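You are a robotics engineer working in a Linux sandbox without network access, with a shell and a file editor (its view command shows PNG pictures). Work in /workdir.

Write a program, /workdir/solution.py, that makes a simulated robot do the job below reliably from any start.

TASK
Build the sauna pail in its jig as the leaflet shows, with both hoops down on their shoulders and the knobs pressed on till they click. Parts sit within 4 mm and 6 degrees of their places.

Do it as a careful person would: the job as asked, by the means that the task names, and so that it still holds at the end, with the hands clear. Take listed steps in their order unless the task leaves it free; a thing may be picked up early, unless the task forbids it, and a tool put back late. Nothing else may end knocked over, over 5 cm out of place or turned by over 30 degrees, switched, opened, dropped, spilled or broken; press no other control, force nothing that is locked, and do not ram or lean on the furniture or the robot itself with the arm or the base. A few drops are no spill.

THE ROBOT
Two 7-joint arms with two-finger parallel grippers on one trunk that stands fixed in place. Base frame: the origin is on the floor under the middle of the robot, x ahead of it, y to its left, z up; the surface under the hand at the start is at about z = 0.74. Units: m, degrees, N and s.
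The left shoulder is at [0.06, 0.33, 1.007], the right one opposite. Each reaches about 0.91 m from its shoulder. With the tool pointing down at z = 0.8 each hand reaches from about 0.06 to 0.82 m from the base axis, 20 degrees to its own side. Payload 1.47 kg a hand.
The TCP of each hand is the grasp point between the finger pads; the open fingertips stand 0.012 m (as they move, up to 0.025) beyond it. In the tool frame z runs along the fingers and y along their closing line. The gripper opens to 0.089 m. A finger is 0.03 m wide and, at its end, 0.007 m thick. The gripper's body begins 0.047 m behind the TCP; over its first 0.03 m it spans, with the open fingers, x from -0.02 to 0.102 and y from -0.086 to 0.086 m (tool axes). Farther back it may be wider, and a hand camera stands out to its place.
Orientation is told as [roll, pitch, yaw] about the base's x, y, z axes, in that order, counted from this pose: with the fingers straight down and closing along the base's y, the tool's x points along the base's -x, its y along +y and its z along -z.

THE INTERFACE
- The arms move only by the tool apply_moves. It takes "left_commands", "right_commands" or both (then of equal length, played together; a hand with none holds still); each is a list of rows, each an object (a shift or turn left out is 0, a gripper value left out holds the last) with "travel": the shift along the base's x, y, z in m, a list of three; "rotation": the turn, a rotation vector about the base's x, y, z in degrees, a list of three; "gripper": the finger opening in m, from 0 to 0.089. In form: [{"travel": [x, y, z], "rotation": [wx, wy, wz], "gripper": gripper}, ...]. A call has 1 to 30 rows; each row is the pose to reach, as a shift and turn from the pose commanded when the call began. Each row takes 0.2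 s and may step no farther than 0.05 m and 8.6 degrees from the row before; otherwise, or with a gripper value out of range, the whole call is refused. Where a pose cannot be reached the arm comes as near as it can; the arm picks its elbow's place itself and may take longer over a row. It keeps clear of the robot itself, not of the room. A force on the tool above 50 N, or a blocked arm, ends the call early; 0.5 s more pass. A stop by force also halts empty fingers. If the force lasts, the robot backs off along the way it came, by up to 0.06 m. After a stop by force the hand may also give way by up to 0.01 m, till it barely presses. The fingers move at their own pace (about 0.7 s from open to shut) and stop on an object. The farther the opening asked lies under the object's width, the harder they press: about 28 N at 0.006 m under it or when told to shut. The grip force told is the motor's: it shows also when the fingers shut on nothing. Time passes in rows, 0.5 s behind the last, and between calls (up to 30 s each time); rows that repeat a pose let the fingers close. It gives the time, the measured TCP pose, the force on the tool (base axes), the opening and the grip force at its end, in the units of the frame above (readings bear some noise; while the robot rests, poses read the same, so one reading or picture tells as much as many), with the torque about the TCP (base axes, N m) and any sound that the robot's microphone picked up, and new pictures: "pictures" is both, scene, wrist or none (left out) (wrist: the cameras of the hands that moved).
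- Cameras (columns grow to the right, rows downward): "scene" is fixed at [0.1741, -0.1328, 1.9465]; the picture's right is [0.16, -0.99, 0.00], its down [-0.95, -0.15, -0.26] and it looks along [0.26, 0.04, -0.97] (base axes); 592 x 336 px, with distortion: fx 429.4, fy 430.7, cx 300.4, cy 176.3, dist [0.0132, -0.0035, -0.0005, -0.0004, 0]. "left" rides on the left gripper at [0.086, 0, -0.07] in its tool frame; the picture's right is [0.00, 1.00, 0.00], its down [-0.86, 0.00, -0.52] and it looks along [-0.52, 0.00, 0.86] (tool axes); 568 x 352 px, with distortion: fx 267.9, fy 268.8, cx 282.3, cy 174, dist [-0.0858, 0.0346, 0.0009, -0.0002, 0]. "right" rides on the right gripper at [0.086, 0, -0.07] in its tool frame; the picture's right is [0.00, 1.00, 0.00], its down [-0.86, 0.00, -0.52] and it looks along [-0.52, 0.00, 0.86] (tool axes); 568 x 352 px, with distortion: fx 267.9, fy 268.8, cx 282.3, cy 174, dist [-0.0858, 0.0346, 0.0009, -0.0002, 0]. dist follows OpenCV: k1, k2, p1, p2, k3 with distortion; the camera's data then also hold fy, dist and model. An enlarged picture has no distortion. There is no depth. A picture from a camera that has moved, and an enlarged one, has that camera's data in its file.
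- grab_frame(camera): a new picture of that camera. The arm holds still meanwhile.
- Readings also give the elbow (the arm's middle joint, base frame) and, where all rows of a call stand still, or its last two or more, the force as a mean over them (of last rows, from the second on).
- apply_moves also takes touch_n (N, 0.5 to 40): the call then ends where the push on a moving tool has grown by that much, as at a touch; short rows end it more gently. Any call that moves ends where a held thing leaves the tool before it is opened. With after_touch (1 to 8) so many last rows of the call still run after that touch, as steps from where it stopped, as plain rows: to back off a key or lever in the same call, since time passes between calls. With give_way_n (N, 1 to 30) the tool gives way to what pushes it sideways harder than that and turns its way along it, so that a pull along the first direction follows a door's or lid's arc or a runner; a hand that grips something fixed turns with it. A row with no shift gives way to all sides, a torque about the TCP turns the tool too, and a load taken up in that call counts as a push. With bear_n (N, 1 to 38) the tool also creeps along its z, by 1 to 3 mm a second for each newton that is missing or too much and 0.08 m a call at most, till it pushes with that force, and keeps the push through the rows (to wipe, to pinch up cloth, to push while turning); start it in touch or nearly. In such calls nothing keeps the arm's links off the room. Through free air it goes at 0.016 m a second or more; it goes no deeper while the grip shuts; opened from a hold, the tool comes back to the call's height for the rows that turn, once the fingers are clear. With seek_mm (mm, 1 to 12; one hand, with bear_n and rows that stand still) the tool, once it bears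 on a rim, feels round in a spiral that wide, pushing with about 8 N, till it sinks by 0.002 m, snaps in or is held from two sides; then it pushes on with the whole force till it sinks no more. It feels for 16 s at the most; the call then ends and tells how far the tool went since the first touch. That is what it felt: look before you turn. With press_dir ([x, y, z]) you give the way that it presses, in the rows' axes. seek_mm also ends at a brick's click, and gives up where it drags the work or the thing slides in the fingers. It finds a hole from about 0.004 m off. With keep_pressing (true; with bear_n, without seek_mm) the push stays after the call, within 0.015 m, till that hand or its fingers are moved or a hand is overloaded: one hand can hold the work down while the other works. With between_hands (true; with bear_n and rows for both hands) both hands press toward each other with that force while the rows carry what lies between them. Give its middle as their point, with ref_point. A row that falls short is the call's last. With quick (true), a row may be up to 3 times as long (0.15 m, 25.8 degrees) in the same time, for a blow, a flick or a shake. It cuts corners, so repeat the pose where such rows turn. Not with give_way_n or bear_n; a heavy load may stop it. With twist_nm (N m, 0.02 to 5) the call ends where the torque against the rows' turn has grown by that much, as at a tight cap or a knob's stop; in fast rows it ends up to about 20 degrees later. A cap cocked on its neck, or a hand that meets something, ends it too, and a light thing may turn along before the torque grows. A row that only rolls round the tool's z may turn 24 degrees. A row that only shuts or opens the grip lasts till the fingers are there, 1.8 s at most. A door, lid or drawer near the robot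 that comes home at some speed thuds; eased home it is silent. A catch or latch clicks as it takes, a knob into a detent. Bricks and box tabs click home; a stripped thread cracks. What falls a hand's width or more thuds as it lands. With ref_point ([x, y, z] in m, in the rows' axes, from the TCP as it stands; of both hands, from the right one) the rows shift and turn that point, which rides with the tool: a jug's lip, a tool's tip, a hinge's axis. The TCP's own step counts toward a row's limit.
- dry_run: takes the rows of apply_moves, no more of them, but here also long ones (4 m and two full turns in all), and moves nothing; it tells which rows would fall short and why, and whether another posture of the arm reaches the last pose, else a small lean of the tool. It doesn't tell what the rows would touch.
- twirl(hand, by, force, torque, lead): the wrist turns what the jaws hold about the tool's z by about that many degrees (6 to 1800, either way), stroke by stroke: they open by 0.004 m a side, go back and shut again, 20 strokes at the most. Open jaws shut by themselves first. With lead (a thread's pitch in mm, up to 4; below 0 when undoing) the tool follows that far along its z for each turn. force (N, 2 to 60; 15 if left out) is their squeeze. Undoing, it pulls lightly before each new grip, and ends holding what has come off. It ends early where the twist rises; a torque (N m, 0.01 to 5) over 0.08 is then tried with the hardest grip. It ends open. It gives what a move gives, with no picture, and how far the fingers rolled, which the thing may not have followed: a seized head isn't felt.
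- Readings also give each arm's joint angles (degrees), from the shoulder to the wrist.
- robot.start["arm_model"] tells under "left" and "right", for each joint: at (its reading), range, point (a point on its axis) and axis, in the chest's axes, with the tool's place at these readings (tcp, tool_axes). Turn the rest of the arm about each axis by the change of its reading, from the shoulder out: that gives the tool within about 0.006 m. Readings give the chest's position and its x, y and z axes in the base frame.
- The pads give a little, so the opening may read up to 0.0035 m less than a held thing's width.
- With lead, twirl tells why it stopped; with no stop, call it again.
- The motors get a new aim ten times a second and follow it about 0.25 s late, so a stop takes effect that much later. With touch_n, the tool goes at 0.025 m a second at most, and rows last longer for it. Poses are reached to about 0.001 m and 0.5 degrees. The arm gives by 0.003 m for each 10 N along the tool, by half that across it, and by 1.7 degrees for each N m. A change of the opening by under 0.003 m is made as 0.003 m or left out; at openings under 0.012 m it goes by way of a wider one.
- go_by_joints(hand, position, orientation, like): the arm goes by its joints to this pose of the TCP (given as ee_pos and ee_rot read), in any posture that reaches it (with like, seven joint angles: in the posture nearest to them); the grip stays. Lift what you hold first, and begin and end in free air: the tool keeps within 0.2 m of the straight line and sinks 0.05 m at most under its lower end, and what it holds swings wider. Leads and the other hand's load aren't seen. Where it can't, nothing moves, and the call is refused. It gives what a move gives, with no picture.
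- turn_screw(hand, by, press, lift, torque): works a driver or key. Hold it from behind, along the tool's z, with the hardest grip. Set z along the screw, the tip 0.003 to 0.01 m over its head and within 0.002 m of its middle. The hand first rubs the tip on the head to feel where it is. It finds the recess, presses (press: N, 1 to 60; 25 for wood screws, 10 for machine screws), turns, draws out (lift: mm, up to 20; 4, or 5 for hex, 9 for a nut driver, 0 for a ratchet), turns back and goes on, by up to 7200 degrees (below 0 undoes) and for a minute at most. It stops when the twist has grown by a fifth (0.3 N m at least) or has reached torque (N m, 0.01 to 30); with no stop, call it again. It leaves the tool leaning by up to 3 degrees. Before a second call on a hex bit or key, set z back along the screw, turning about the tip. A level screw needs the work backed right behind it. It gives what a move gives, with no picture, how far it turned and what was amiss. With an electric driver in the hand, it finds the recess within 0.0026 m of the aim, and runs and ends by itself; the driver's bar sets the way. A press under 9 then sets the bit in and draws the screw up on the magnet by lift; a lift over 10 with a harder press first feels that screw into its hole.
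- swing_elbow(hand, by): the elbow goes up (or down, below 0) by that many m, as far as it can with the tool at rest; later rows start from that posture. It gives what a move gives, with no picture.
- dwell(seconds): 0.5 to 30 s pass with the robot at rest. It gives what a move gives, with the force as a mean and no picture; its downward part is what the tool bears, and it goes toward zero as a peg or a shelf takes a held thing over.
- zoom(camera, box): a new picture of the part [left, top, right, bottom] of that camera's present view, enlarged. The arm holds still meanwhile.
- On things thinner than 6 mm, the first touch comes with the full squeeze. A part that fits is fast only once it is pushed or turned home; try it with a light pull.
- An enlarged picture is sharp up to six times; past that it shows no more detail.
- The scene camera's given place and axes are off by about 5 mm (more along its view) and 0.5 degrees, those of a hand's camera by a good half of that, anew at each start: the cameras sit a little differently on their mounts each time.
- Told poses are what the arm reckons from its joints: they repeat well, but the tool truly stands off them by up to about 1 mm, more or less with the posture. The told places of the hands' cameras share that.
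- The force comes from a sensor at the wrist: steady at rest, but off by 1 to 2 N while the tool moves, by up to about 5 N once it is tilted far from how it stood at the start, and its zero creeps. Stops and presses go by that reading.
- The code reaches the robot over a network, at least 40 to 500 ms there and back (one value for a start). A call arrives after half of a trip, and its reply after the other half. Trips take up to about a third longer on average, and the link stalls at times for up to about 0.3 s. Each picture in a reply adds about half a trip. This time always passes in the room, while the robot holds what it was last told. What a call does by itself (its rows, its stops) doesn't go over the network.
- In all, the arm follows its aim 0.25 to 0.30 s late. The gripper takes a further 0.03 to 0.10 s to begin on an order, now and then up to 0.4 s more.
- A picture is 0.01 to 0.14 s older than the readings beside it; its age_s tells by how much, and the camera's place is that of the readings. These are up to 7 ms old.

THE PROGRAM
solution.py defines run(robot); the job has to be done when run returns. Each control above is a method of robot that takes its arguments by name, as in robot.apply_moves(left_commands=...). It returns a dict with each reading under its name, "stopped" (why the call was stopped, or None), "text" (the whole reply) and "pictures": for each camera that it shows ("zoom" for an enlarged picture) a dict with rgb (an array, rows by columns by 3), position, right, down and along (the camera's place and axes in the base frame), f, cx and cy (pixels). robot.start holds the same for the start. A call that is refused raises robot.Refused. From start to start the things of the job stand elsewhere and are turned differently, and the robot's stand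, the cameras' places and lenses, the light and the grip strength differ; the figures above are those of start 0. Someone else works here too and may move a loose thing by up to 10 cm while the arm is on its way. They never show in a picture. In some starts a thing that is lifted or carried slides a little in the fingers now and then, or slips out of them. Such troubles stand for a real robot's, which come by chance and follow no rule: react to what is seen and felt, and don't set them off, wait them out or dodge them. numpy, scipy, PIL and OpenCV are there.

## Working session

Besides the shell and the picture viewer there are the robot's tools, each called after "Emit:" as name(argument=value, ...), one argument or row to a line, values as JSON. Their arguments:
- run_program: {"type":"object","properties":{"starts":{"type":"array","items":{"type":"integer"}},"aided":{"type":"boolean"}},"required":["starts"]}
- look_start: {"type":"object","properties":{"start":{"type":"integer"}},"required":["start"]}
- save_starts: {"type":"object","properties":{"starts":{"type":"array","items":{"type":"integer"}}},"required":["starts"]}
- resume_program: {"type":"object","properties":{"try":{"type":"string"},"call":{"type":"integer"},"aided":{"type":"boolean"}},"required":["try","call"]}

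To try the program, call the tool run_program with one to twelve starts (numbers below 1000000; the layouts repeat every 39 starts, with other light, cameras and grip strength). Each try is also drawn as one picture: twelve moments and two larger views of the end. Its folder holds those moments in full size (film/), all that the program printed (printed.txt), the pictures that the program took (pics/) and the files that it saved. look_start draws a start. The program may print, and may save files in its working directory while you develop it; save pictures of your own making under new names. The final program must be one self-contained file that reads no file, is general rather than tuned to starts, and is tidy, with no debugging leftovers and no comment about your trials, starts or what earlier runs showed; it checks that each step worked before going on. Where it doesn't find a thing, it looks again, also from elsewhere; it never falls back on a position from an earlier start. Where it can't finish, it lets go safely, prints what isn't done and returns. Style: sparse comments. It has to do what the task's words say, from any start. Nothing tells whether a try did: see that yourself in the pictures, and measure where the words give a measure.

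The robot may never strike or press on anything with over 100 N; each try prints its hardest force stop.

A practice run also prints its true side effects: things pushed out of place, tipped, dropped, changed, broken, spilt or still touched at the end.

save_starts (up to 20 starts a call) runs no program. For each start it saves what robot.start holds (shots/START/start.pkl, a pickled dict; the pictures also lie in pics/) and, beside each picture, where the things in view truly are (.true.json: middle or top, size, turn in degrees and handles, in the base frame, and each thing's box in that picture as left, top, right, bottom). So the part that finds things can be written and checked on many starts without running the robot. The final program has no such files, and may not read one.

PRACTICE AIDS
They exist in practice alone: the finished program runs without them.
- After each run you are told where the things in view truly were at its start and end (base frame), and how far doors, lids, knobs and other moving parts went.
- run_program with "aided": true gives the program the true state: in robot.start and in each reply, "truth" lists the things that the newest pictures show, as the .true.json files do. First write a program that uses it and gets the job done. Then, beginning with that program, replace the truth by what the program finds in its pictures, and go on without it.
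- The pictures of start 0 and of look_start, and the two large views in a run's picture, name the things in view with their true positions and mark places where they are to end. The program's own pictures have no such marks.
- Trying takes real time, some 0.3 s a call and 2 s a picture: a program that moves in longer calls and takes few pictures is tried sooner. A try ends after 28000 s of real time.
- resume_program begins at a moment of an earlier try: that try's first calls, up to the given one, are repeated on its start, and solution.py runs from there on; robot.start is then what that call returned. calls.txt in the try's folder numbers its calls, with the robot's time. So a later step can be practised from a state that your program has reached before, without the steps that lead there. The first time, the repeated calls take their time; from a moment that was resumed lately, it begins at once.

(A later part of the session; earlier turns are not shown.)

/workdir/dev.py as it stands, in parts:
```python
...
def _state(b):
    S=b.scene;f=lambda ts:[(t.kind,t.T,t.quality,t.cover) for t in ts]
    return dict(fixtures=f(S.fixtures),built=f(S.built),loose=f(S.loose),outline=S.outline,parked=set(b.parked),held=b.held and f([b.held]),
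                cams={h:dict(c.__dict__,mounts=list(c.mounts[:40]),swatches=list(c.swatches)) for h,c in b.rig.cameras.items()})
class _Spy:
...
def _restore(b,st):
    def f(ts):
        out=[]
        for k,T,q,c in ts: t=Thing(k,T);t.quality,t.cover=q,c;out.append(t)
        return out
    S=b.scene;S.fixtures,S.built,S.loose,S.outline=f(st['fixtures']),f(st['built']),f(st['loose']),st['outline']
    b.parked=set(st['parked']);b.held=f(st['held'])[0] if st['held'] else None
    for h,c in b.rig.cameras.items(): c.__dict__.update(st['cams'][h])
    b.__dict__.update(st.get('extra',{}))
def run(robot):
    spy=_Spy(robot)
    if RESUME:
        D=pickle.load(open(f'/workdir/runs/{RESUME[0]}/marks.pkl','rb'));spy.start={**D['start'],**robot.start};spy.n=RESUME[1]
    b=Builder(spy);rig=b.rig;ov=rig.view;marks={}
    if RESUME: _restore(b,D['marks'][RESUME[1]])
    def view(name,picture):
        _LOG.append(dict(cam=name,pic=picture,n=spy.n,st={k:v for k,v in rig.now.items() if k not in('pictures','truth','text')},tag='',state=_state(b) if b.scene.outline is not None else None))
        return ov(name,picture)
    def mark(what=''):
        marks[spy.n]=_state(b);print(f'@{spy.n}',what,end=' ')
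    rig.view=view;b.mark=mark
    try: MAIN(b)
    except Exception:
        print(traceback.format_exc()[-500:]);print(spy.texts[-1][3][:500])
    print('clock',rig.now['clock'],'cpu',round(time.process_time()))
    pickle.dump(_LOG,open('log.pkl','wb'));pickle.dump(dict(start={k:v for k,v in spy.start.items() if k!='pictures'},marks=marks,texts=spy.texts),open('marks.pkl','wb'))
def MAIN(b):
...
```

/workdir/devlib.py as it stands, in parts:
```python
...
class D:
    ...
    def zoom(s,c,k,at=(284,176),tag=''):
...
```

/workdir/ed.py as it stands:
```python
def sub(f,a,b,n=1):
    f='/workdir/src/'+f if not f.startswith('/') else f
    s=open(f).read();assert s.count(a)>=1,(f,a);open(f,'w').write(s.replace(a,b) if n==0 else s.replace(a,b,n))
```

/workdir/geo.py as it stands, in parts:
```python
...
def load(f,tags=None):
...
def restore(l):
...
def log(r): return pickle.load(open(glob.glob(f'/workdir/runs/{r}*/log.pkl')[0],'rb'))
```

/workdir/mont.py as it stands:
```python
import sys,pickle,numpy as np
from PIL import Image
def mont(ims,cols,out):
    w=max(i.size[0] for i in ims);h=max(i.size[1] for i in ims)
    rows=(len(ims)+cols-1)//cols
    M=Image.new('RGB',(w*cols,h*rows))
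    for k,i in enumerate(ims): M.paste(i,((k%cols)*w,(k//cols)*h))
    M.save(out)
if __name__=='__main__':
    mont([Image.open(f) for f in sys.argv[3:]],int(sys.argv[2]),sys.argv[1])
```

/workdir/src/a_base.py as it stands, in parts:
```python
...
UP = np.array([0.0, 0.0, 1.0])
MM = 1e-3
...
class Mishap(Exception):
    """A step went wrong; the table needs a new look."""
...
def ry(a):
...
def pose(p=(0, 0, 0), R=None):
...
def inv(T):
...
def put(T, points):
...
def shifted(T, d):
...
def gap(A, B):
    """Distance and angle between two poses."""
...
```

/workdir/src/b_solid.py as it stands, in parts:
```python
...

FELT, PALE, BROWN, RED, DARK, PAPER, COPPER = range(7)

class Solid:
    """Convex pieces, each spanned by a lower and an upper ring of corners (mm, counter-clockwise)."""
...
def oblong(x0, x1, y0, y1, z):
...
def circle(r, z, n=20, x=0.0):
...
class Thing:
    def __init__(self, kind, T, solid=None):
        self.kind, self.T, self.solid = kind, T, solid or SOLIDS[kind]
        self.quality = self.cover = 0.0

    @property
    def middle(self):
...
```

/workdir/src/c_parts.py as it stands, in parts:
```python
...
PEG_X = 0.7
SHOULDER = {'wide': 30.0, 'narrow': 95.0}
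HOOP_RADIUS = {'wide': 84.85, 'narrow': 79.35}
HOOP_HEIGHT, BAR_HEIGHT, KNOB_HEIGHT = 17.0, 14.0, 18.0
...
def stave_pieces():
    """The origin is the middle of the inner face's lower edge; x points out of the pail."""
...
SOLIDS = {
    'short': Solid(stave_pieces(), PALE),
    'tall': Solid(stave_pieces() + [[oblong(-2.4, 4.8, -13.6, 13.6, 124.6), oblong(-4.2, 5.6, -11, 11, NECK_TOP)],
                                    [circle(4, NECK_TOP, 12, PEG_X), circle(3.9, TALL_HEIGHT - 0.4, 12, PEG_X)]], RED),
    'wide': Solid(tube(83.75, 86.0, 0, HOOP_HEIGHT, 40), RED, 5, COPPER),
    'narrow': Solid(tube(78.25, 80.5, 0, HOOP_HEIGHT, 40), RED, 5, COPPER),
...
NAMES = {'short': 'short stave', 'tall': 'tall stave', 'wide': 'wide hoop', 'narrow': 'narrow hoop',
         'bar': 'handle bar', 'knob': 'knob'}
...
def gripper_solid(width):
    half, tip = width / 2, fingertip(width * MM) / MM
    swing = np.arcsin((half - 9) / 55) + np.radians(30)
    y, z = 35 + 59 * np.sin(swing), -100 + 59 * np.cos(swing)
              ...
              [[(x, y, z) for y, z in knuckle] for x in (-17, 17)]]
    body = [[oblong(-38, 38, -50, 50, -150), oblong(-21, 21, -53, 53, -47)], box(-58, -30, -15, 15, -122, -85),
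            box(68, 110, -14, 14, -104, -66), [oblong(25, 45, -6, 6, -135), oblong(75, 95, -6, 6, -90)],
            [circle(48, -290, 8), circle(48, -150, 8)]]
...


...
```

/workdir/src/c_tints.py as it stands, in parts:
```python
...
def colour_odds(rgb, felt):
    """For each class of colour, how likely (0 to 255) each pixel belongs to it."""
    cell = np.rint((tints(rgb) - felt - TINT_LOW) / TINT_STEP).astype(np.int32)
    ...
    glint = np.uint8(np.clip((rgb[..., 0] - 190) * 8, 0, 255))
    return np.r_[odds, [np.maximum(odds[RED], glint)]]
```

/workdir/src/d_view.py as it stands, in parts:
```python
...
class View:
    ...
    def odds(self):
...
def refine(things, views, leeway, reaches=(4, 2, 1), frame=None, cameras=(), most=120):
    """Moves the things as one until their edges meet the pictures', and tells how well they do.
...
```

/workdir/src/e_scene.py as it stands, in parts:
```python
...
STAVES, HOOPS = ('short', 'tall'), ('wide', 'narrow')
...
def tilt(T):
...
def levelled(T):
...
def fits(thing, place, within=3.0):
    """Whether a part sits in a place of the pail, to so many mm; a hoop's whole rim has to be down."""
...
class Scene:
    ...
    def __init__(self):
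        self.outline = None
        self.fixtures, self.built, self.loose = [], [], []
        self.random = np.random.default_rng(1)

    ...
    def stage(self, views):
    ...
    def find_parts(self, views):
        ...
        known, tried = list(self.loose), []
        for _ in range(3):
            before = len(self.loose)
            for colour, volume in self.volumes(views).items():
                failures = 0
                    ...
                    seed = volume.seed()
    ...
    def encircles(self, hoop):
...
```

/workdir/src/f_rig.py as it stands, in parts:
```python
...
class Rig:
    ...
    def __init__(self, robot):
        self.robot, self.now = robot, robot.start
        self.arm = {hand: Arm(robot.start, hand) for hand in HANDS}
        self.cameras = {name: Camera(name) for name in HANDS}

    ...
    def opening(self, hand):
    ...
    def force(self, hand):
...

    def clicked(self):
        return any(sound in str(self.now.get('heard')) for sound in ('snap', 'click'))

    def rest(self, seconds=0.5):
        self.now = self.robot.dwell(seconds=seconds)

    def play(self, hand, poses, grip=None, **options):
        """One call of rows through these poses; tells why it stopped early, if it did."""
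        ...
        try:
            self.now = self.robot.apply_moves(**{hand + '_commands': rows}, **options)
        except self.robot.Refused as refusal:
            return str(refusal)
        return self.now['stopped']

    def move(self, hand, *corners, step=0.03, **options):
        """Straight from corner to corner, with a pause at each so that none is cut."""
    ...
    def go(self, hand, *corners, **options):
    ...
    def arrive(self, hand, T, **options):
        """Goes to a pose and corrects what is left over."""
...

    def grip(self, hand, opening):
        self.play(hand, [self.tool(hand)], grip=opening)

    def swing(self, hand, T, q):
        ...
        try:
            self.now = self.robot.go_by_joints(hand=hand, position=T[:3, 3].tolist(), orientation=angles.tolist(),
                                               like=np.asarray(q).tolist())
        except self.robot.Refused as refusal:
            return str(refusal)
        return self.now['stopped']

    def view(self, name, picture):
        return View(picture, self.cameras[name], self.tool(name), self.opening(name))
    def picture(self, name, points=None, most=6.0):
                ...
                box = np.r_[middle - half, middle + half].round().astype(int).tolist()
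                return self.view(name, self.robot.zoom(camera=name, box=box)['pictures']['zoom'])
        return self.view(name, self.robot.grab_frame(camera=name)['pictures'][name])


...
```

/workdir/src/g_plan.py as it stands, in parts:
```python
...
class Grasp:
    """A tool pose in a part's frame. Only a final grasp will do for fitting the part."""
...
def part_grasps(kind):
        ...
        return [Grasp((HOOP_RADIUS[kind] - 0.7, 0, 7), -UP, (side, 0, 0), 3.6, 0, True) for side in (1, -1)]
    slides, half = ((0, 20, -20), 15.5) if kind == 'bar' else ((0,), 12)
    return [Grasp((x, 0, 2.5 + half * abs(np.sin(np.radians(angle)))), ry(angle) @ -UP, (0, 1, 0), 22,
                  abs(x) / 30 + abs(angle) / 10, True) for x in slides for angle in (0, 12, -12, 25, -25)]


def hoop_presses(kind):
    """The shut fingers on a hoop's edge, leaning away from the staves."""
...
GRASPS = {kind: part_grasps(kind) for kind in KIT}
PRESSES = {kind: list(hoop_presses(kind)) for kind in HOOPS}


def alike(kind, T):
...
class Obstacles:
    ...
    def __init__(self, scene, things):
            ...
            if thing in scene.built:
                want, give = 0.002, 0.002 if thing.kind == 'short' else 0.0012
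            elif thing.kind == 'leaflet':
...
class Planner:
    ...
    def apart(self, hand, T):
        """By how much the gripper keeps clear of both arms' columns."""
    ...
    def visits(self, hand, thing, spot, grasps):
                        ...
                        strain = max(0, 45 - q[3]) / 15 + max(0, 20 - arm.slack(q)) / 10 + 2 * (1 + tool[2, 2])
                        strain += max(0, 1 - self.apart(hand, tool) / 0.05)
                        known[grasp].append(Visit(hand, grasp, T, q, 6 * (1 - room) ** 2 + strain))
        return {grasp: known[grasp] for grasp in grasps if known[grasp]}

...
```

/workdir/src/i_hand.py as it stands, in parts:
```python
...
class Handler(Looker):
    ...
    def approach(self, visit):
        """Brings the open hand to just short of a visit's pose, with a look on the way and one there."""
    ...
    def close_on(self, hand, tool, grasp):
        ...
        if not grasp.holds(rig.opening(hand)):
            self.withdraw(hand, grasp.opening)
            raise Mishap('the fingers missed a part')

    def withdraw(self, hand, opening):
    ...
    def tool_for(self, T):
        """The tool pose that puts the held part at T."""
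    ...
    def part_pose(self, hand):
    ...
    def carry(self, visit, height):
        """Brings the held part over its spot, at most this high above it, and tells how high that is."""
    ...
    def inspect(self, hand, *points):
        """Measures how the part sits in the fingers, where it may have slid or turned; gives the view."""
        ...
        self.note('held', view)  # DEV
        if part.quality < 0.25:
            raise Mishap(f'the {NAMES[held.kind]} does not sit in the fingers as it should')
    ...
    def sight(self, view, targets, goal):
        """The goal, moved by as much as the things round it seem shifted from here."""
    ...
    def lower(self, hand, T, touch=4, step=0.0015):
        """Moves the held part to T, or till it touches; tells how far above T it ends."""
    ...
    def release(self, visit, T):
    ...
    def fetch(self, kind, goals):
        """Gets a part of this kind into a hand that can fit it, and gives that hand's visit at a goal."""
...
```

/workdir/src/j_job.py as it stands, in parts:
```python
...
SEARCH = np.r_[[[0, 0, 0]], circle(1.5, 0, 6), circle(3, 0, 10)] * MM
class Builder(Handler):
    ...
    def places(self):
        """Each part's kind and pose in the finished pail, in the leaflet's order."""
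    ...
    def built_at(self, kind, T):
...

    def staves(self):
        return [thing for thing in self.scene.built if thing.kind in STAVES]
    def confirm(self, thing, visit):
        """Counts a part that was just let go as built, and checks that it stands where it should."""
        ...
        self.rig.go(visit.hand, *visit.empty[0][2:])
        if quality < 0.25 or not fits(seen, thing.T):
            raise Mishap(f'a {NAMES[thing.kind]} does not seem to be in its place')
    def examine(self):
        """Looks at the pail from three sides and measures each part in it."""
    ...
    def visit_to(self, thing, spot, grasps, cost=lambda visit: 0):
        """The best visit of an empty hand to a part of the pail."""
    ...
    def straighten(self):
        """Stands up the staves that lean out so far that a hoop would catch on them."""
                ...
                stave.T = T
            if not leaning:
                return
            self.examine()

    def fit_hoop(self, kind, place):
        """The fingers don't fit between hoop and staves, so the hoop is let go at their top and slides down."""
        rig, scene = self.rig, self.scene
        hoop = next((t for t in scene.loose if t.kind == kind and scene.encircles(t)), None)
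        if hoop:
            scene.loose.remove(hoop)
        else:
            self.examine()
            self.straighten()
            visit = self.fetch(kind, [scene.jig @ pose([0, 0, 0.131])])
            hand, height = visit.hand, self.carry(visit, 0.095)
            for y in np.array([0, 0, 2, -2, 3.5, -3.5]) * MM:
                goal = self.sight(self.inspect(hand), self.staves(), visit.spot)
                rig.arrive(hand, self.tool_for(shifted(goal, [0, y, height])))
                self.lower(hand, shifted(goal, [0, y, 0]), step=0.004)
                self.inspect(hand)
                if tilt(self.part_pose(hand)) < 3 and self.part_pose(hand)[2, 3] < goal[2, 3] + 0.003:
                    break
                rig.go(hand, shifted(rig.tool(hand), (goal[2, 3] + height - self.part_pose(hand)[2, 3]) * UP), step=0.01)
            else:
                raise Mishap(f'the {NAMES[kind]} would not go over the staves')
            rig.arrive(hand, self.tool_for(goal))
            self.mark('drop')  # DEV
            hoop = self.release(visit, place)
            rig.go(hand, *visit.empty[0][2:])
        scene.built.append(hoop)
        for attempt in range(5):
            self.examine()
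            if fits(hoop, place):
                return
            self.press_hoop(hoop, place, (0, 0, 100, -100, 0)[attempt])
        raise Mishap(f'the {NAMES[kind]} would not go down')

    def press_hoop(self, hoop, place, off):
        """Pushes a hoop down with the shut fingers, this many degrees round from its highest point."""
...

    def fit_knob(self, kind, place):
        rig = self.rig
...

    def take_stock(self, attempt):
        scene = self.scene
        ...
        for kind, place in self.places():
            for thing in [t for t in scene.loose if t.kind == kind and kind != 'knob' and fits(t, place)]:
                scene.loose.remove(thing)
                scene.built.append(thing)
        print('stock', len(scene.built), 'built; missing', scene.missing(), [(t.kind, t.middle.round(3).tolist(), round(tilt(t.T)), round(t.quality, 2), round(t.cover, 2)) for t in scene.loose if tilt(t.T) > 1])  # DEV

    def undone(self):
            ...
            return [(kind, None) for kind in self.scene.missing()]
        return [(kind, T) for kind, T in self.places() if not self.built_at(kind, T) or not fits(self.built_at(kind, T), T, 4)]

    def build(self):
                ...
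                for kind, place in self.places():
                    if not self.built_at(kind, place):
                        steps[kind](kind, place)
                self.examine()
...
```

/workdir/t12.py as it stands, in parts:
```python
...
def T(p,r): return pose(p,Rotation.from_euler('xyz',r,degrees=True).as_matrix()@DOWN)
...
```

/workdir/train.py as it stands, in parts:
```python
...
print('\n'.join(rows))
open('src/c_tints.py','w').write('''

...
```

View /workdir/v/a.png

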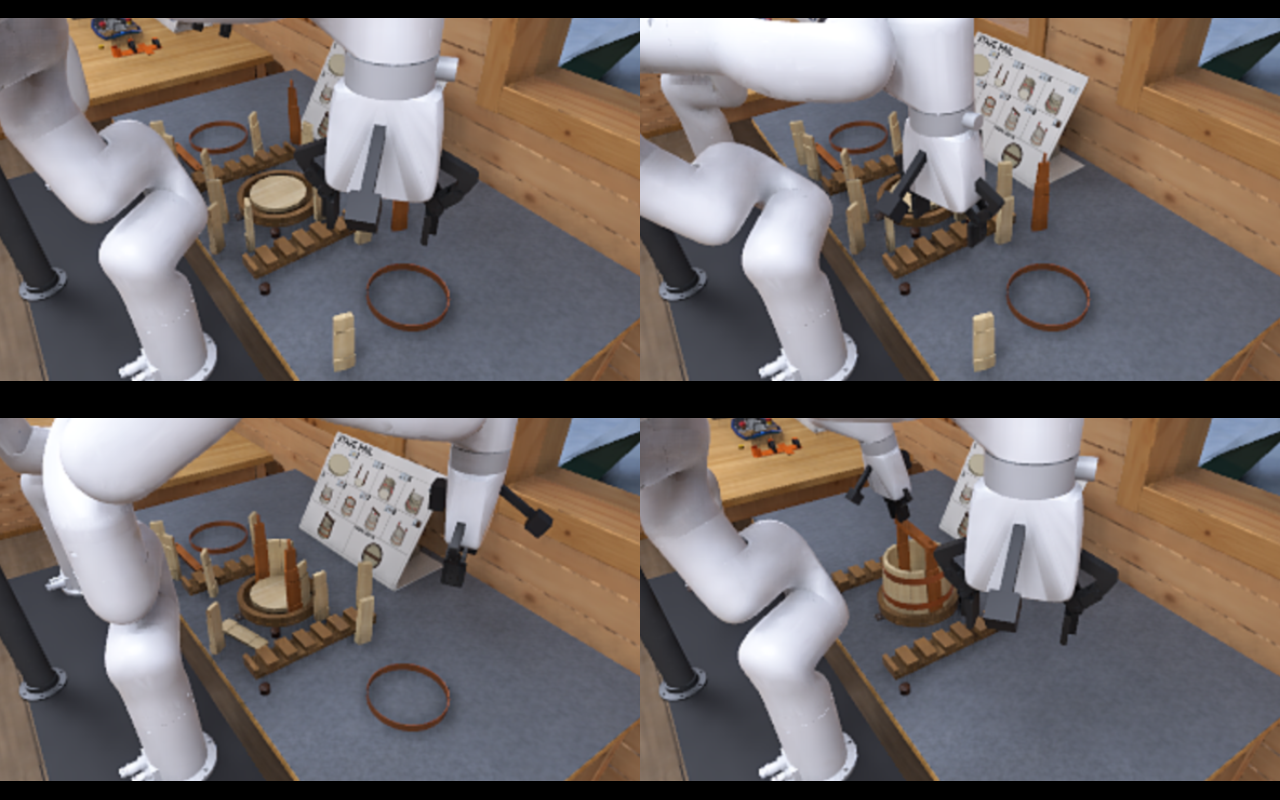

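```bash
cd /workdir && cat >> t12.py <<'E'
            print((put(inv(t),put(P,SOLIDS['tall'].pieces[5][1]))/MM).round(1).tolist())
E
python t12.py; cat pl.py; cat > t13.py <<'E'
exec(open('geo.py').read())
D=pickle.load(open('runs/021_start47/marks.pkl','rb'))
st=D['marks'][682]
print(st['fixtures'][0][1][:3,3],[(k,T[:3,3].round(3)) for k,T,q,c in st['fixtures'][3:]+st['loose']])
E
python t13.py; grep -n "examine\|stock" runs/021_start47/printed.txt | tail -3 | cut -c1-100
```

```text
[0.5802 0.0397 0.9476]
[ 0.5793 -0.1009  0.9474]
[ 43.  -39.7 -75.3] 3.9
[[28.9, -46.9, -53.6], [27.4, -37.2, -53.6], [48.7, -33.8, -49.7], [50.3, -43.4, -49.7]]
[ 42.9 -40.1 -66.5] 6.4
[[28.9, -47.4, -44.8], [27.2, -37.7, -44.8], [48.6, -34.1, -41.0], [50.3, -43.7, -41.0]]
[ 38.9 -39.2 -67.5] 4.2
[[26.9, -46.7, -44.7], [24.9, -37.1, -44.7], [46.4, -32.7, -42.5], [48.3, -42.4, -42.5]]
exec(open('geo.py').read())
st=pickle.load(open('shots/3/start.pkl','rb'));arms={h:Arm(st,h) for h in HANDS}
def slot(S,k): return S.jig@pose(R=rz(90+k*PITCH))@pose([APOTHEM*MM,0,GROOVE_FLOOR*MM])
def why(S,t,spot,final=False,most=40):
    P=Planner(arms,S);n=0
    for h in HANDS:
        for g in GRASPS[t.kind]:
            if final and not g.final: continue
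            for T in alike(t.kind,spot)[::1 if t.kind=='bar' else 4]:
                tool=T@g.T
                if tool[2,2]>-0.42: continue
                q,ok=arms[h].postures(tool);q=q[0]
                if not ok[0] and not final: continue
                low=lowest(tool,gripper(g.width))-S.table
                rooms={o.kind+str(i):round(min(Obstacles(S,[o]).room(gripper(w),[tool]) for w in (g.opening,g.width)),2) for i,o in enumerate(S.things) if o is not t}
                v=Visit(h,g,T,q,0);p=P.passable(v,t)
                n+=1
                if n<most: print(h,'tilt',round(180-tilt(tool)),'w',round(g.width/MM),ok[0],q[[3,5,6]].round(),'low',round(low/MM,1),'apart',round(P.apart(h,tool),3),{k:float(v) for k,v in rooms.items() if v<1},p,bool(v.empty),bool(v.loaded))
[ 0.42972027 -0.02995356  0.74000012] [('rack', array([0.415, 0.145, 0.74 ])), ('rack', array([ 0.415, -0.205,  0.74 ])), ('leaflet', array([0.664, 0.096, 0.74 ])), ('knob', array([ 0.401, -0.139,  0.74 ]))]
164:@781 stock stock 18 built; missing [] []
166:@830 stock stock 18 built; missing [] []
168:@879 stock stock 18 built; missing [] []
```

```bash
cd /workdir && python - <<'E'
from ed import sub
# --- rig
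sub('f_rig.py',"""        self.robot, self.now = robot, robot.start
""","""        self.robot, self.now, self.clicks = robot, robot.start, 0
""")
sub('f_rig.py',"""    def clicked(self):
        return any(sound in str(self.now.get('heard')) for sound in ('snap', 'click'))

    def rest(self, seconds=0.5):
        self.now = self.robot.dwell(seconds=seconds)
""","""    def call(self, control, **arguments):
        reply = control(**arguments)
        self.clicks += any(sound in str(reply.get('heard')) for sound in ('snap', 'click'))
        return reply

    def act(self, control, **arguments):
        \"\"\"Tells why the call was stopped or refused, if it was.\"\"\"
        try:
            self.now = self.call(control, **arguments)
        except self.robot.Refused as refusal:
            return str(refusal)
        return self.now['stopped']

    def rest(self):
        self.act(self.robot.dwell, seconds=0.5)
""")
sub('f_rig.py',"""        try:
            self.now = self.robot.apply_moves(**{hand + '_commands': rows}, **options)
        except self.robot.Refused as refusal:
            return str(refusal)
        return self.now['stopped']
""","""        return self.act(self.robot.apply_moves, **{hand + '_commands': rows}, **options)
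""")
sub('f_rig.py',"""        try:
            self.now = self.robot.go_by_joints(hand=hand, position=T[:3, 3].tolist(), orientation=angles.tolist(),
                                               like=np.asarray(q).tolist())
        except self.robot.Refused as refusal:
            return str(refusal)
        return self.now['stopped']
""","""        return self.act(self.robot.go_by_joints, hand=hand, position=T[:3, 3].tolist(), orientation=angles.tolist(),
                        like=np.asarray(q).tolist())
""")
sub('f_rig.py',"self.robot.zoom(camera=name, box=box)","self.call(self.robot.zoom, camera=name, box=box)")
sub('f_rig.py',"self.robot.grab_frame(camera=name)","self.call(self.robot.grab_frame, camera=name)")
sub('f_rig.py',"""    def grip(self, hand, opening):""","""    def press(self, hand, T, force):
        \"\"\"Pushes down toward T till it clicks or bears this force, and eases off. Tells whether it clicked.

        The arm gives sideways under load, so each small step also steers back to the plumb line.
        \"\"\"
        clicks, idle = self.clicks, self.force(hand)[2]

        def step(rise):
            return self.play(hand, [pose([*T[:2, 3], self.tool(hand)[2, 3] + rise], T[:3, :3])] * 2)

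        self.move(hand, T, step=0.001, touch_n=4)
        for _ in range(30):
            print('   ', ((self.tool(hand) - T)[:3, 3] / MM).round(1), self.force(hand), self.opening(hand), self.now.get('heard'))  # DEV
            if self.clicks > clicks or self.force(hand)[2] - idle > force or self.tool(hand)[2, 3] < T[2, 3] or step(-0.0025):
                break
        for _ in range(15):
            if self.force(hand)[2] - idle > 2.5:
                step(0.006)
        return self.clicks > clicks

    def grip(self, hand, opening):""")
# --- model
sub('c_parts.py',"oblong(-21, 21, -53, 53, -47)]","oblong(-23, 26, -53, 53, -46)]")
sub('c_parts.py',"SHOULDER = {'wide': 30.0, 'narrow': 95.0}","SHOULDER = {'wide': 31.3, 'narrow': 95.2}")
sub('b_solid.py',"        self.quality = self.cover = 0.0\n","        self.quality = self.cover = 0.0\n        self.seated = kind not in ('wide', 'narrow', 'knob')\n")
sub('g_plan.py',"want, give = 0.002, 0.002 if thing.kind == 'short' else 0.0012","want, give = (0.002, 0.002) if thing.kind == 'short' else (0.004, 0.0012)")
sub('g_plan.py',"""    slides, half = ((0, 20, -20), 15.5) if kind == 'bar' else ((0,), 12)
    return [Grasp((x, 0, 2.5 + half * abs(np.sin(np.radians(angle)))), ry(angle) @ -UP, (0, 1, 0), 22,
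                  abs(x) / 30 + abs(angle) / 10, True) for x in slides for angle in (0, 12, -12, 25, -25)]
""","""    slides = {0: 0, 20: 0.7, -20: 0.7} if kind == 'bar' else {0: 0, 8: 1.5, -8: 1.5}
    return [Grasp((x, 0, 2.5 + 14 * abs(np.sin(np.radians(angle)))), ry(angle) @ -UP, (0, 1, 0), 22,
                  cost + abs(angle) / 10, True) for x, cost in slides.items() for angle in (0, 12, -12, 25, -25)]
""")
sub('g_plan.py',"""PRESSES = {kind: list(hoop_presses(kind)) for kind in HOOPS}
""","""PRESSES = {kind: list(hoop_presses(kind)) for kind in HOOPS}
PRESSES['knob'] = [Grasp((0, 0, KNOB_HEIGHT + 8), ry(lean) @ -UP, (0, 1, 0), 0, abs(lean) / 3) for lean in (0, 10, -10)]
""")
sub('g_plan.py',"""                        strain += max(0, 1 - self.apart(hand, tool) / 0.05)
""","""                        strain += max(0, 1 - self.apart(hand, tool) / 0.05)
                        strain += sum(6 * np.exp(-a / 12) for d, a in (gap(tool, B) for B in self.scene.blocked) if d < 0.03)
""")
sub('e_scene.py',"""        self.fixtures, self.built, self.loose = [], [], []
""","""        self.fixtures, self.built, self.loose, self.blocked = [], [], [], []
""")
sub('i_hand.py',"""            self.withdraw(hand, grasp.opening)
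            raise Mishap('the fingers missed a part')""","""            self.scene.blocked.append(tool)
            self.withdraw(hand, grasp.opening)
            raise Mishap('the fingers missed a part')""")
sub('i_hand.py',"if part.quality < 0.25:","if part.quality < 0.17:")
sub('j_job.py',"if quality < 0.25 or not fits(seen, thing.T):","if quality < 0.12 or not fits(seen, thing.T):")
s=open('src/j_job.py').read()
a=s.index("    def fit_knob(");b=s.index("    def take_stock(")
s=s[:a]+'''    def set_knob(self, place):
        """Leaves a knob loose on its peg."""
        rig = self.rig
        visit = self.fetch('knob', [place])
        hand, height = visit.hand, self.carry(visit, 0.035)
        holders = [t for t in self.scene.built if t.kind == 'bar' or t.kind == 'tall' and gap(t.T, place)[0] < 0.2]
        for attempt, offset in enumerate(SEARCH):
            if attempt % 7 == 0:
                rig.go(hand, self.tool_for(shifted(visit.spot, height * UP)), step=0.005)
                goal = self.sight(self.inspect(hand, put(place, circle(30, -10) * MM)), holders, visit.spot)
            rig.arrive(hand, self.tool_for(shifted(goal, offset + 0.014 * UP)), step=0.005)
            if self.lower(hand, shifted(goal, offset - 0.002 * UP), touch=3, step=0.001) < 0.008:
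                self.confirm(self.release(visit, goal), visit)
                return self.scene.built[-1]
        raise Mishap('a knob would not go on its peg')

    def fit_knob(self, kind, place):
        """The knob would slide in the grip, so the shut fingers press on its top."""
        rig, clicks = self.rig, self.rig.clicks
        knob = self.built_at(kind, place) or self.set_knob(place)
        if rig.clicks == clicks:
            self.mark('press')  # DEV
            visit = self.visit_to(knob, levelled(knob.T), PRESSES[kind])
            view = self.approach(visit)[-1].stage(self.scene.things)
            tool = self.sight(view, [t for t in self.scene.built if t.kind == 'bar' or t is knob], visit.spot) @ visit.grasp.T
            rig.grip(visit.hand, 0)
            rig.arrive(visit.hand, tool, step=0.01)
            rig.press(visit.hand, shifted(tool, -0.014 * UP), 39)
            rig.move(visit.hand, *visit.empty[0][1:])
        knob.seated = rig.clicks > clicks
        if not knob.seated:
            raise Mishap('a knob did not click')

'''+s[b:]
open('src/j_job.py','w').write(s)
sub('j_job.py',"""        hoop = next((t for t in scene.loose if t.kind == kind and scene.encircles(t)), None)
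        if hoop:
            scene.loose.remove(hoop)
        else:
            self.examine()
            self.straighten()
            visit = self.fetch(kind, [scene.jig @ pose([0, 0, 0.131])])
            hand, height = visit.hand, self.carry(visit, 0.095)
            for y in np.array([0, 0, 2, -2, 3.5, -3.5]) * MM:
                goal = self.sight(self.inspect(hand), self.staves(), visit.spot)
                rig.arrive(hand, self.tool_for(shifted(goal, [0, y, height])))
                self.lower(hand, shifted(goal, [0, y, 0]), step=0.004)
                self.inspect(hand)
                if tilt(self.part_pose(hand)) < 3 and self.part_pose(hand)[2, 3] < goal[2, 3] + 0.003:
                    break
                rig.go(hand, shifted(rig.tool(hand), (goal[2, 3] + height - self.part_pose(hand)[2, 3]) * UP), step=0.01)
            else:
                raise Mishap(f'the {NAMES[kind]} would not go over the staves')
            rig.arrive(hand, self.tool_for(goal))
            self.mark('drop')  # DEV
            hoop = self.release(visit, place)
            rig.go(hand, *visit.empty[0][2:])
        scene.built.append(hoop)
        for attempt in range(5):
            self.examine()
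            if fits(hoop, place):
                return
            self.press_hoop(hoop, place, (0, 0, 100, -100, 0)[attempt])
        raise Mishap""","""        self.straighten()
        visit = self.fetch(kind, [scene.jig @ pose([0, 0, 0.131])])
        hand, height = visit.hand, self.carry(visit, 0.095)
        for y in np.array([0, 0, 2, -2, 3.5, -3.5]) * MM:
            goal = self.sight(self.inspect(hand), self.staves(), visit.spot)
            rig.arrive(hand, self.tool_for(shifted(goal, [0, y, height])))
            self.lower(hand, shifted(goal, [0, y, 0]), step=0.004)
            self.inspect(hand)
            if tilt(self.part_pose(hand)) < 3 and self.part_pose(hand)[2, 3] < goal[2, 3] + 0.003:
                rig.arrive(hand, self.tool_for(goal))
                self.mark('drop')  # DEV
                scene.built.append(self.release(visit, place))
                rig.go(hand, *visit.empty[0][2:])
                return scene.built[-1]
            rig.go(hand, shifted(rig.tool(hand), (goal[2, 3] + height - self.part_pose(hand)[2, 3]) * UP), step=0.01)
        raise Mishap(f'the {NAMES[kind]} would not go over the staves')

    def fit_hoop(self, kind, place):
        hoop = next((thing for thing in self.scene.built if thing.kind == kind), None) or self.set_hoop(kind, place)
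        for off in (0, 0, 100, -100, 0):
            self.examine()
            hoop.seated = fits(hoop, place)
            if hoop.seated:
                return
            self.press_hoop(hoop, place, off)
        raise Mishap""")
sub('j_job.py',"""    def fit_hoop(self, kind, place):
        \"\"\"The fingers""","""    def set_hoop(self, kind, place):
        \"\"\"The fingers""")
sub('j_job.py',"""        for _ in range(3):
            leaning =""","""        for _ in range(3):
            self.examine()
            leaning =""")
sub('j_job.py',"""            if not leaning:
                return
            self.examine()
""","""            if not leaning:
                return
""")
sub('j_job.py',"""            for thing in [t for t in scene.loose if t.kind == kind and kind != 'knob' and fits(t, place)]:
                scene.loose.remove(thing)
                scene.built.append(thing)
""","""            for thing in [t for t in scene.loose if t.kind == kind]:
                if scene.encircles(thing) if kind in HOOPS else fits(thing, place):
                    scene.loose.remove(thing)
                    scene.built.append(thing)
""")
sub('j_job.py',"""        return [(kind, T) for kind, T in self.places() if not self.built_at(kind, T) or not fits(self.built_at(kind, T), T, 4)]
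""","""        return [(kind, T) for kind, T in self.places() if not self.done(kind, T) or not fits(self.built_at(kind, T), T, 4)]
""")
sub('j_job.py',"""    def staves(self):""","""    def done(self, kind, T):
        thing = self.built_at(kind, T)
        return bool(thing and thing.seated)

    def staves(self):""")
sub('j_job.py',"                    if not self.built_at(kind, place):\n","                    if not self.done(kind, place):\n")
sub('j_job.py',"""                self.examine()
                if len(self.scene.built) == len(self.places()):
                    return
""","""                return self.examine()
""")
s=open('dev.py').read()
s=s.replace("f=lambda ts:[(t.kind,t.T,t.quality,t.cover) for t in ts]","f=lambda ts:[(t.kind,t.T,t.quality,t.cover) for t in ts]")
s=s.replace("outline=S.outline,","outline=S.outline,seated=[t.seated for t in S.built],")
s=s.replace("    b.parked=set(st['parked'])","    for t,x in zip(S.built,st.get('seated',[True]*19)): t.seated=x\n    b.parked=set(st['parked'])")
s=s.replace("""    try: MAIN(b)
""","""    import io,sys
    out=io.StringIO()
    try:
        with contextlib.redirect_stdout(out): MAIN(b)
""")
s=s.replace("""    print('clock',""","""    open('dev.txt','w').write(out.getvalue())
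    import re
    ls=[re.sub(r'^.*?Looking again: ','',l)[:45] for l in out.getvalue().splitlines() if 'Looking again' in l]
    print([(l,len(list(g))) for l,g in itertools.groupby(ls)][:8]);print(out.getvalue().splitlines()[-1][-150:])
    print('clock',""")
open('dev.py','w').write(s)
E
cat > t14.py <<'E'
exec(open('geo.py').read())
# in-hand and placed quality with and without a shade-tolerant layer
import copy
for r in ('021_start43','021_start45','021_start53'):
    L=log(r);out=[]
    for l in L:
        if l['state'] and l['state']['held'] and l['state']['held'][0][0]=='short':
            row=[]
            for k in (0,0.5,0.8):
                S,v,h=restore(l);o=v.odds.copy();o[PALE]=np.minimum(255,o[PALE]+k*o[BROWN]).astype(np.uint8);v.odds=o
                p=Thing(h.kind,v.tool@h.T);v.stage(S.things+[p]);pads=v.tool@pose(0.016*UP)
                q=refine([p],[v],(2, 0.5, 2, 1, 3, 1), (3, 2, 1, 0.6), pads, most=200)
                if k==0: T0=p.T
                w=Thing(h.kind,pads@pose([0.009,0,0.007],ry(15))@inv(pads)@v.tool@h.T);v.stage(S.things+[w])
                qw=refine([w],[v],(1, 0.5, 1, 1, 1, 1), (1, 0.6), pads, most=200)
                row+=[q,qw,gap(T0,p.T)[0]/MM]
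            out.append(row)
    print(r);print(np.round(out,2))
E
python t14.py
```

```text
021_start43
[[0.63 0.2  0.   0.6  0.2  0.02 0.58 0.2  0.29]
 [0.6  0.18 0.   0.58 0.18 0.7  0.58 0.18 1.28]
 [0.4  0.2  0.   0.38 0.24 0.05 0.36 0.26 0.07]
 [0.59 0.17 0.   0.53 0.18 0.6  0.49 0.18 0.58]
 [0.52 0.23 0.   0.46 0.24 1.2  0.43 0.25 1.3 ]
 [0.46 0.19 0.   0.44 0.2  1.03 0.42 0.2  2.27]
 [0.41 0.17 0.   0.49 0.18 0.2  0.52 0.19 0.1 ]
 [0.18 0.1  0.   0.38 0.21 0.2  0.49 0.27 0.28]
 [0.53 0.17 0.   0.53 0.21 0.6  0.52 0.24 0.59]
 [0.55 0.16 0.   0.53 0.2  0.04 0.51 0.24 0.07]
 [0.27 0.1  0.   0.38 0.18 0.03 0.45 0.24 0.64]
 [0.49 0.14 0.   0.52 0.18 0.07 0.53 0.2  0.08]
 [0.24 0.06 0.   0.35 0.15 0.08 0.4  0.2  0.12]]
021_start45
[[0.63 0.16 0.   0.58 0.17 0.09 0.55 0.18 0.18]
 [0.61 0.15 0.   0.6  0.17 0.07 0.6  0.18 0.07]
 [0.53 0.11 0.   0.52 0.13 0.06 0.52 0.14 0.09]
 [0.51 0.23 0.   0.49 0.24 0.17 0.48 0.26 0.29]
 [0.53 0.18 0.   0.52 0.18 0.1  0.51 0.18 0.28]
 [0.45 0.22 0.   0.47 0.23 2.97 0.48 0.25 3.38]
 [0.43 0.19 0.   0.48 0.2  1.09 0.51 0.22 1.28]
 [0.75 0.28 0.   0.73 0.29 0.01 0.71 0.3  0.02]
 [0.5  0.15 0.   0.51 0.17 0.05 0.51 0.18 0.06]
 [0.49 0.21 0.   0.48 0.23 0.04 0.47 0.26 0.05]
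 [0.51 0.13 0.   0.51 0.15 0.09 0.5  0.16 0.04]
 [0.43 0.18 0.   0.44 0.17 0.05 0.44 0.18 0.08]
 [0.57 0.28 0.   0.57 0.27 0.74 0.58 0.28 0.86]]
021_start53
[[0.52 0.11 0.   0.61 0.16 0.09 0.66 0.19 0.25]
 [0.6  0.24 0.   0.63 0.26 0.08 0.64 0.28 0.06]
 [0.33 0.12 0.   0.4  0.17 0.13 0.43 0.2  0.13]
 [0.45 0.19 0.   0.44 0.22 0.05 0.44 0.25 0.07]
 [0.48 0.16 0.   0.49 0.17 0.05 0.51 0.2  0.36]
 [0.59 0.2  0.   0.61 0.2  0.89 0.62 0.22 1.06]
 [0.72 0.33 0.   0.71 0.33 0.01 0.71 0.33 0.01]
 [0.3  0.15 0.   0.41 0.21 0.59 0.45 0.26 0.73]
 [0.53 0.23 0.   0.5  0.25 0.31 0.47 0.26 0.35]
 [0.5  0.25 0.   0.47 0.29 0.09 0.44 0.31 1.69]
 [0.58 0.35 0.   0.55 0.35 0.04 0.54 0.36 0.08]
 [0.61 0.12 0.   0.58 0.14 0.07 0.56 0.14 0.14]
 [0.59 0.2  0.   0.58 0.21 0.03 0.56 0.21 0.04]]
```

```bash
cd /workdir && python - <<'E'
from ed import sub
sub('b_solid.py',"PAPER, COPPER = range(7)","PAPER, COPPER, PINE = range(8)")
sub('c_parts.py',"'short': Solid(stave_pieces(), PALE),","'short': Solid(stave_pieces(), PALE, sheen=PINE),")
sub('c_tints.py',"""    return np.r_[odds, [np.maximum(odds[RED], glint)]]""","""    return np.r_[odds, [np.maximum(odds[RED], glint), cv2.add(odds[PALE], odds[BROWN] // 3)]]""")
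sub('c_tints.py','''belongs to it."""''','''belongs to it; copper glints, and pine in shade looks brown."""''')
sub('i_hand.py',"if part.quality < 0.17:","if part.quality < 0.21:")
E
sh mk.sh; sed -n '/def set_hoop/,/def press_hoop/p' src/j_job.py
```

```text
    def set_hoop(self, kind, place):
        """The fingers don't fit between hoop and staves, so the hoop is let go at their top and slides down."""
        rig, scene = self.rig, self.scene
        self.straighten()
        visit = self.fetch(kind, [scene.jig @ pose([0, 0, 0.131])])
        hand, height = visit.hand, self.carry(visit, 0.095)
        for y in np.array([0, 0, 2, -2, 3.5, -3.5]) * MM:
            goal = self.sight(self.inspect(hand), self.staves(), visit.spot)
            rig.arrive(hand, self.tool_for(shifted(goal, [0, y, height])))
            self.lower(hand, shifted(goal, [0, y, 0]), step=0.004)
            self.inspect(hand)
            if tilt(self.part_pose(hand)) < 3 and self.part_pose(hand)[2, 3] < goal[2, 3] + 0.003:
                rig.arrive(hand, self.tool_for(goal))
                self.mark('drop')  # DEV
                scene.built.append(self.release(visit, place))
                rig.go(hand, *visit.empty[0][2:])
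                return scene.built[-1]
            rig.go(hand, shifted(rig.tool(hand), (goal[2, 3] + height - self.part_pose(hand)[2, 3]) * UP), step=0.01)
        raise Mishap(f'the {NAMES[kind]} would not go over the staves')

    def fit_hoop(self, kind, place):
        hoop = next((thing for thing in self.scene.built if thing.kind == kind), None) or self.set_hoop(kind, place)
        for off in (0, 0, 100, -100, 0):
            self.examine()
            hoop.seated = fits(hoop, place)
            if hoop.seated:
                return
            self.press_hoop(hoop, place, off)
        raise Mishap(f'the {NAMES[kind]} would not go down')

    def press_hoop(self, hoop, place, off):
```

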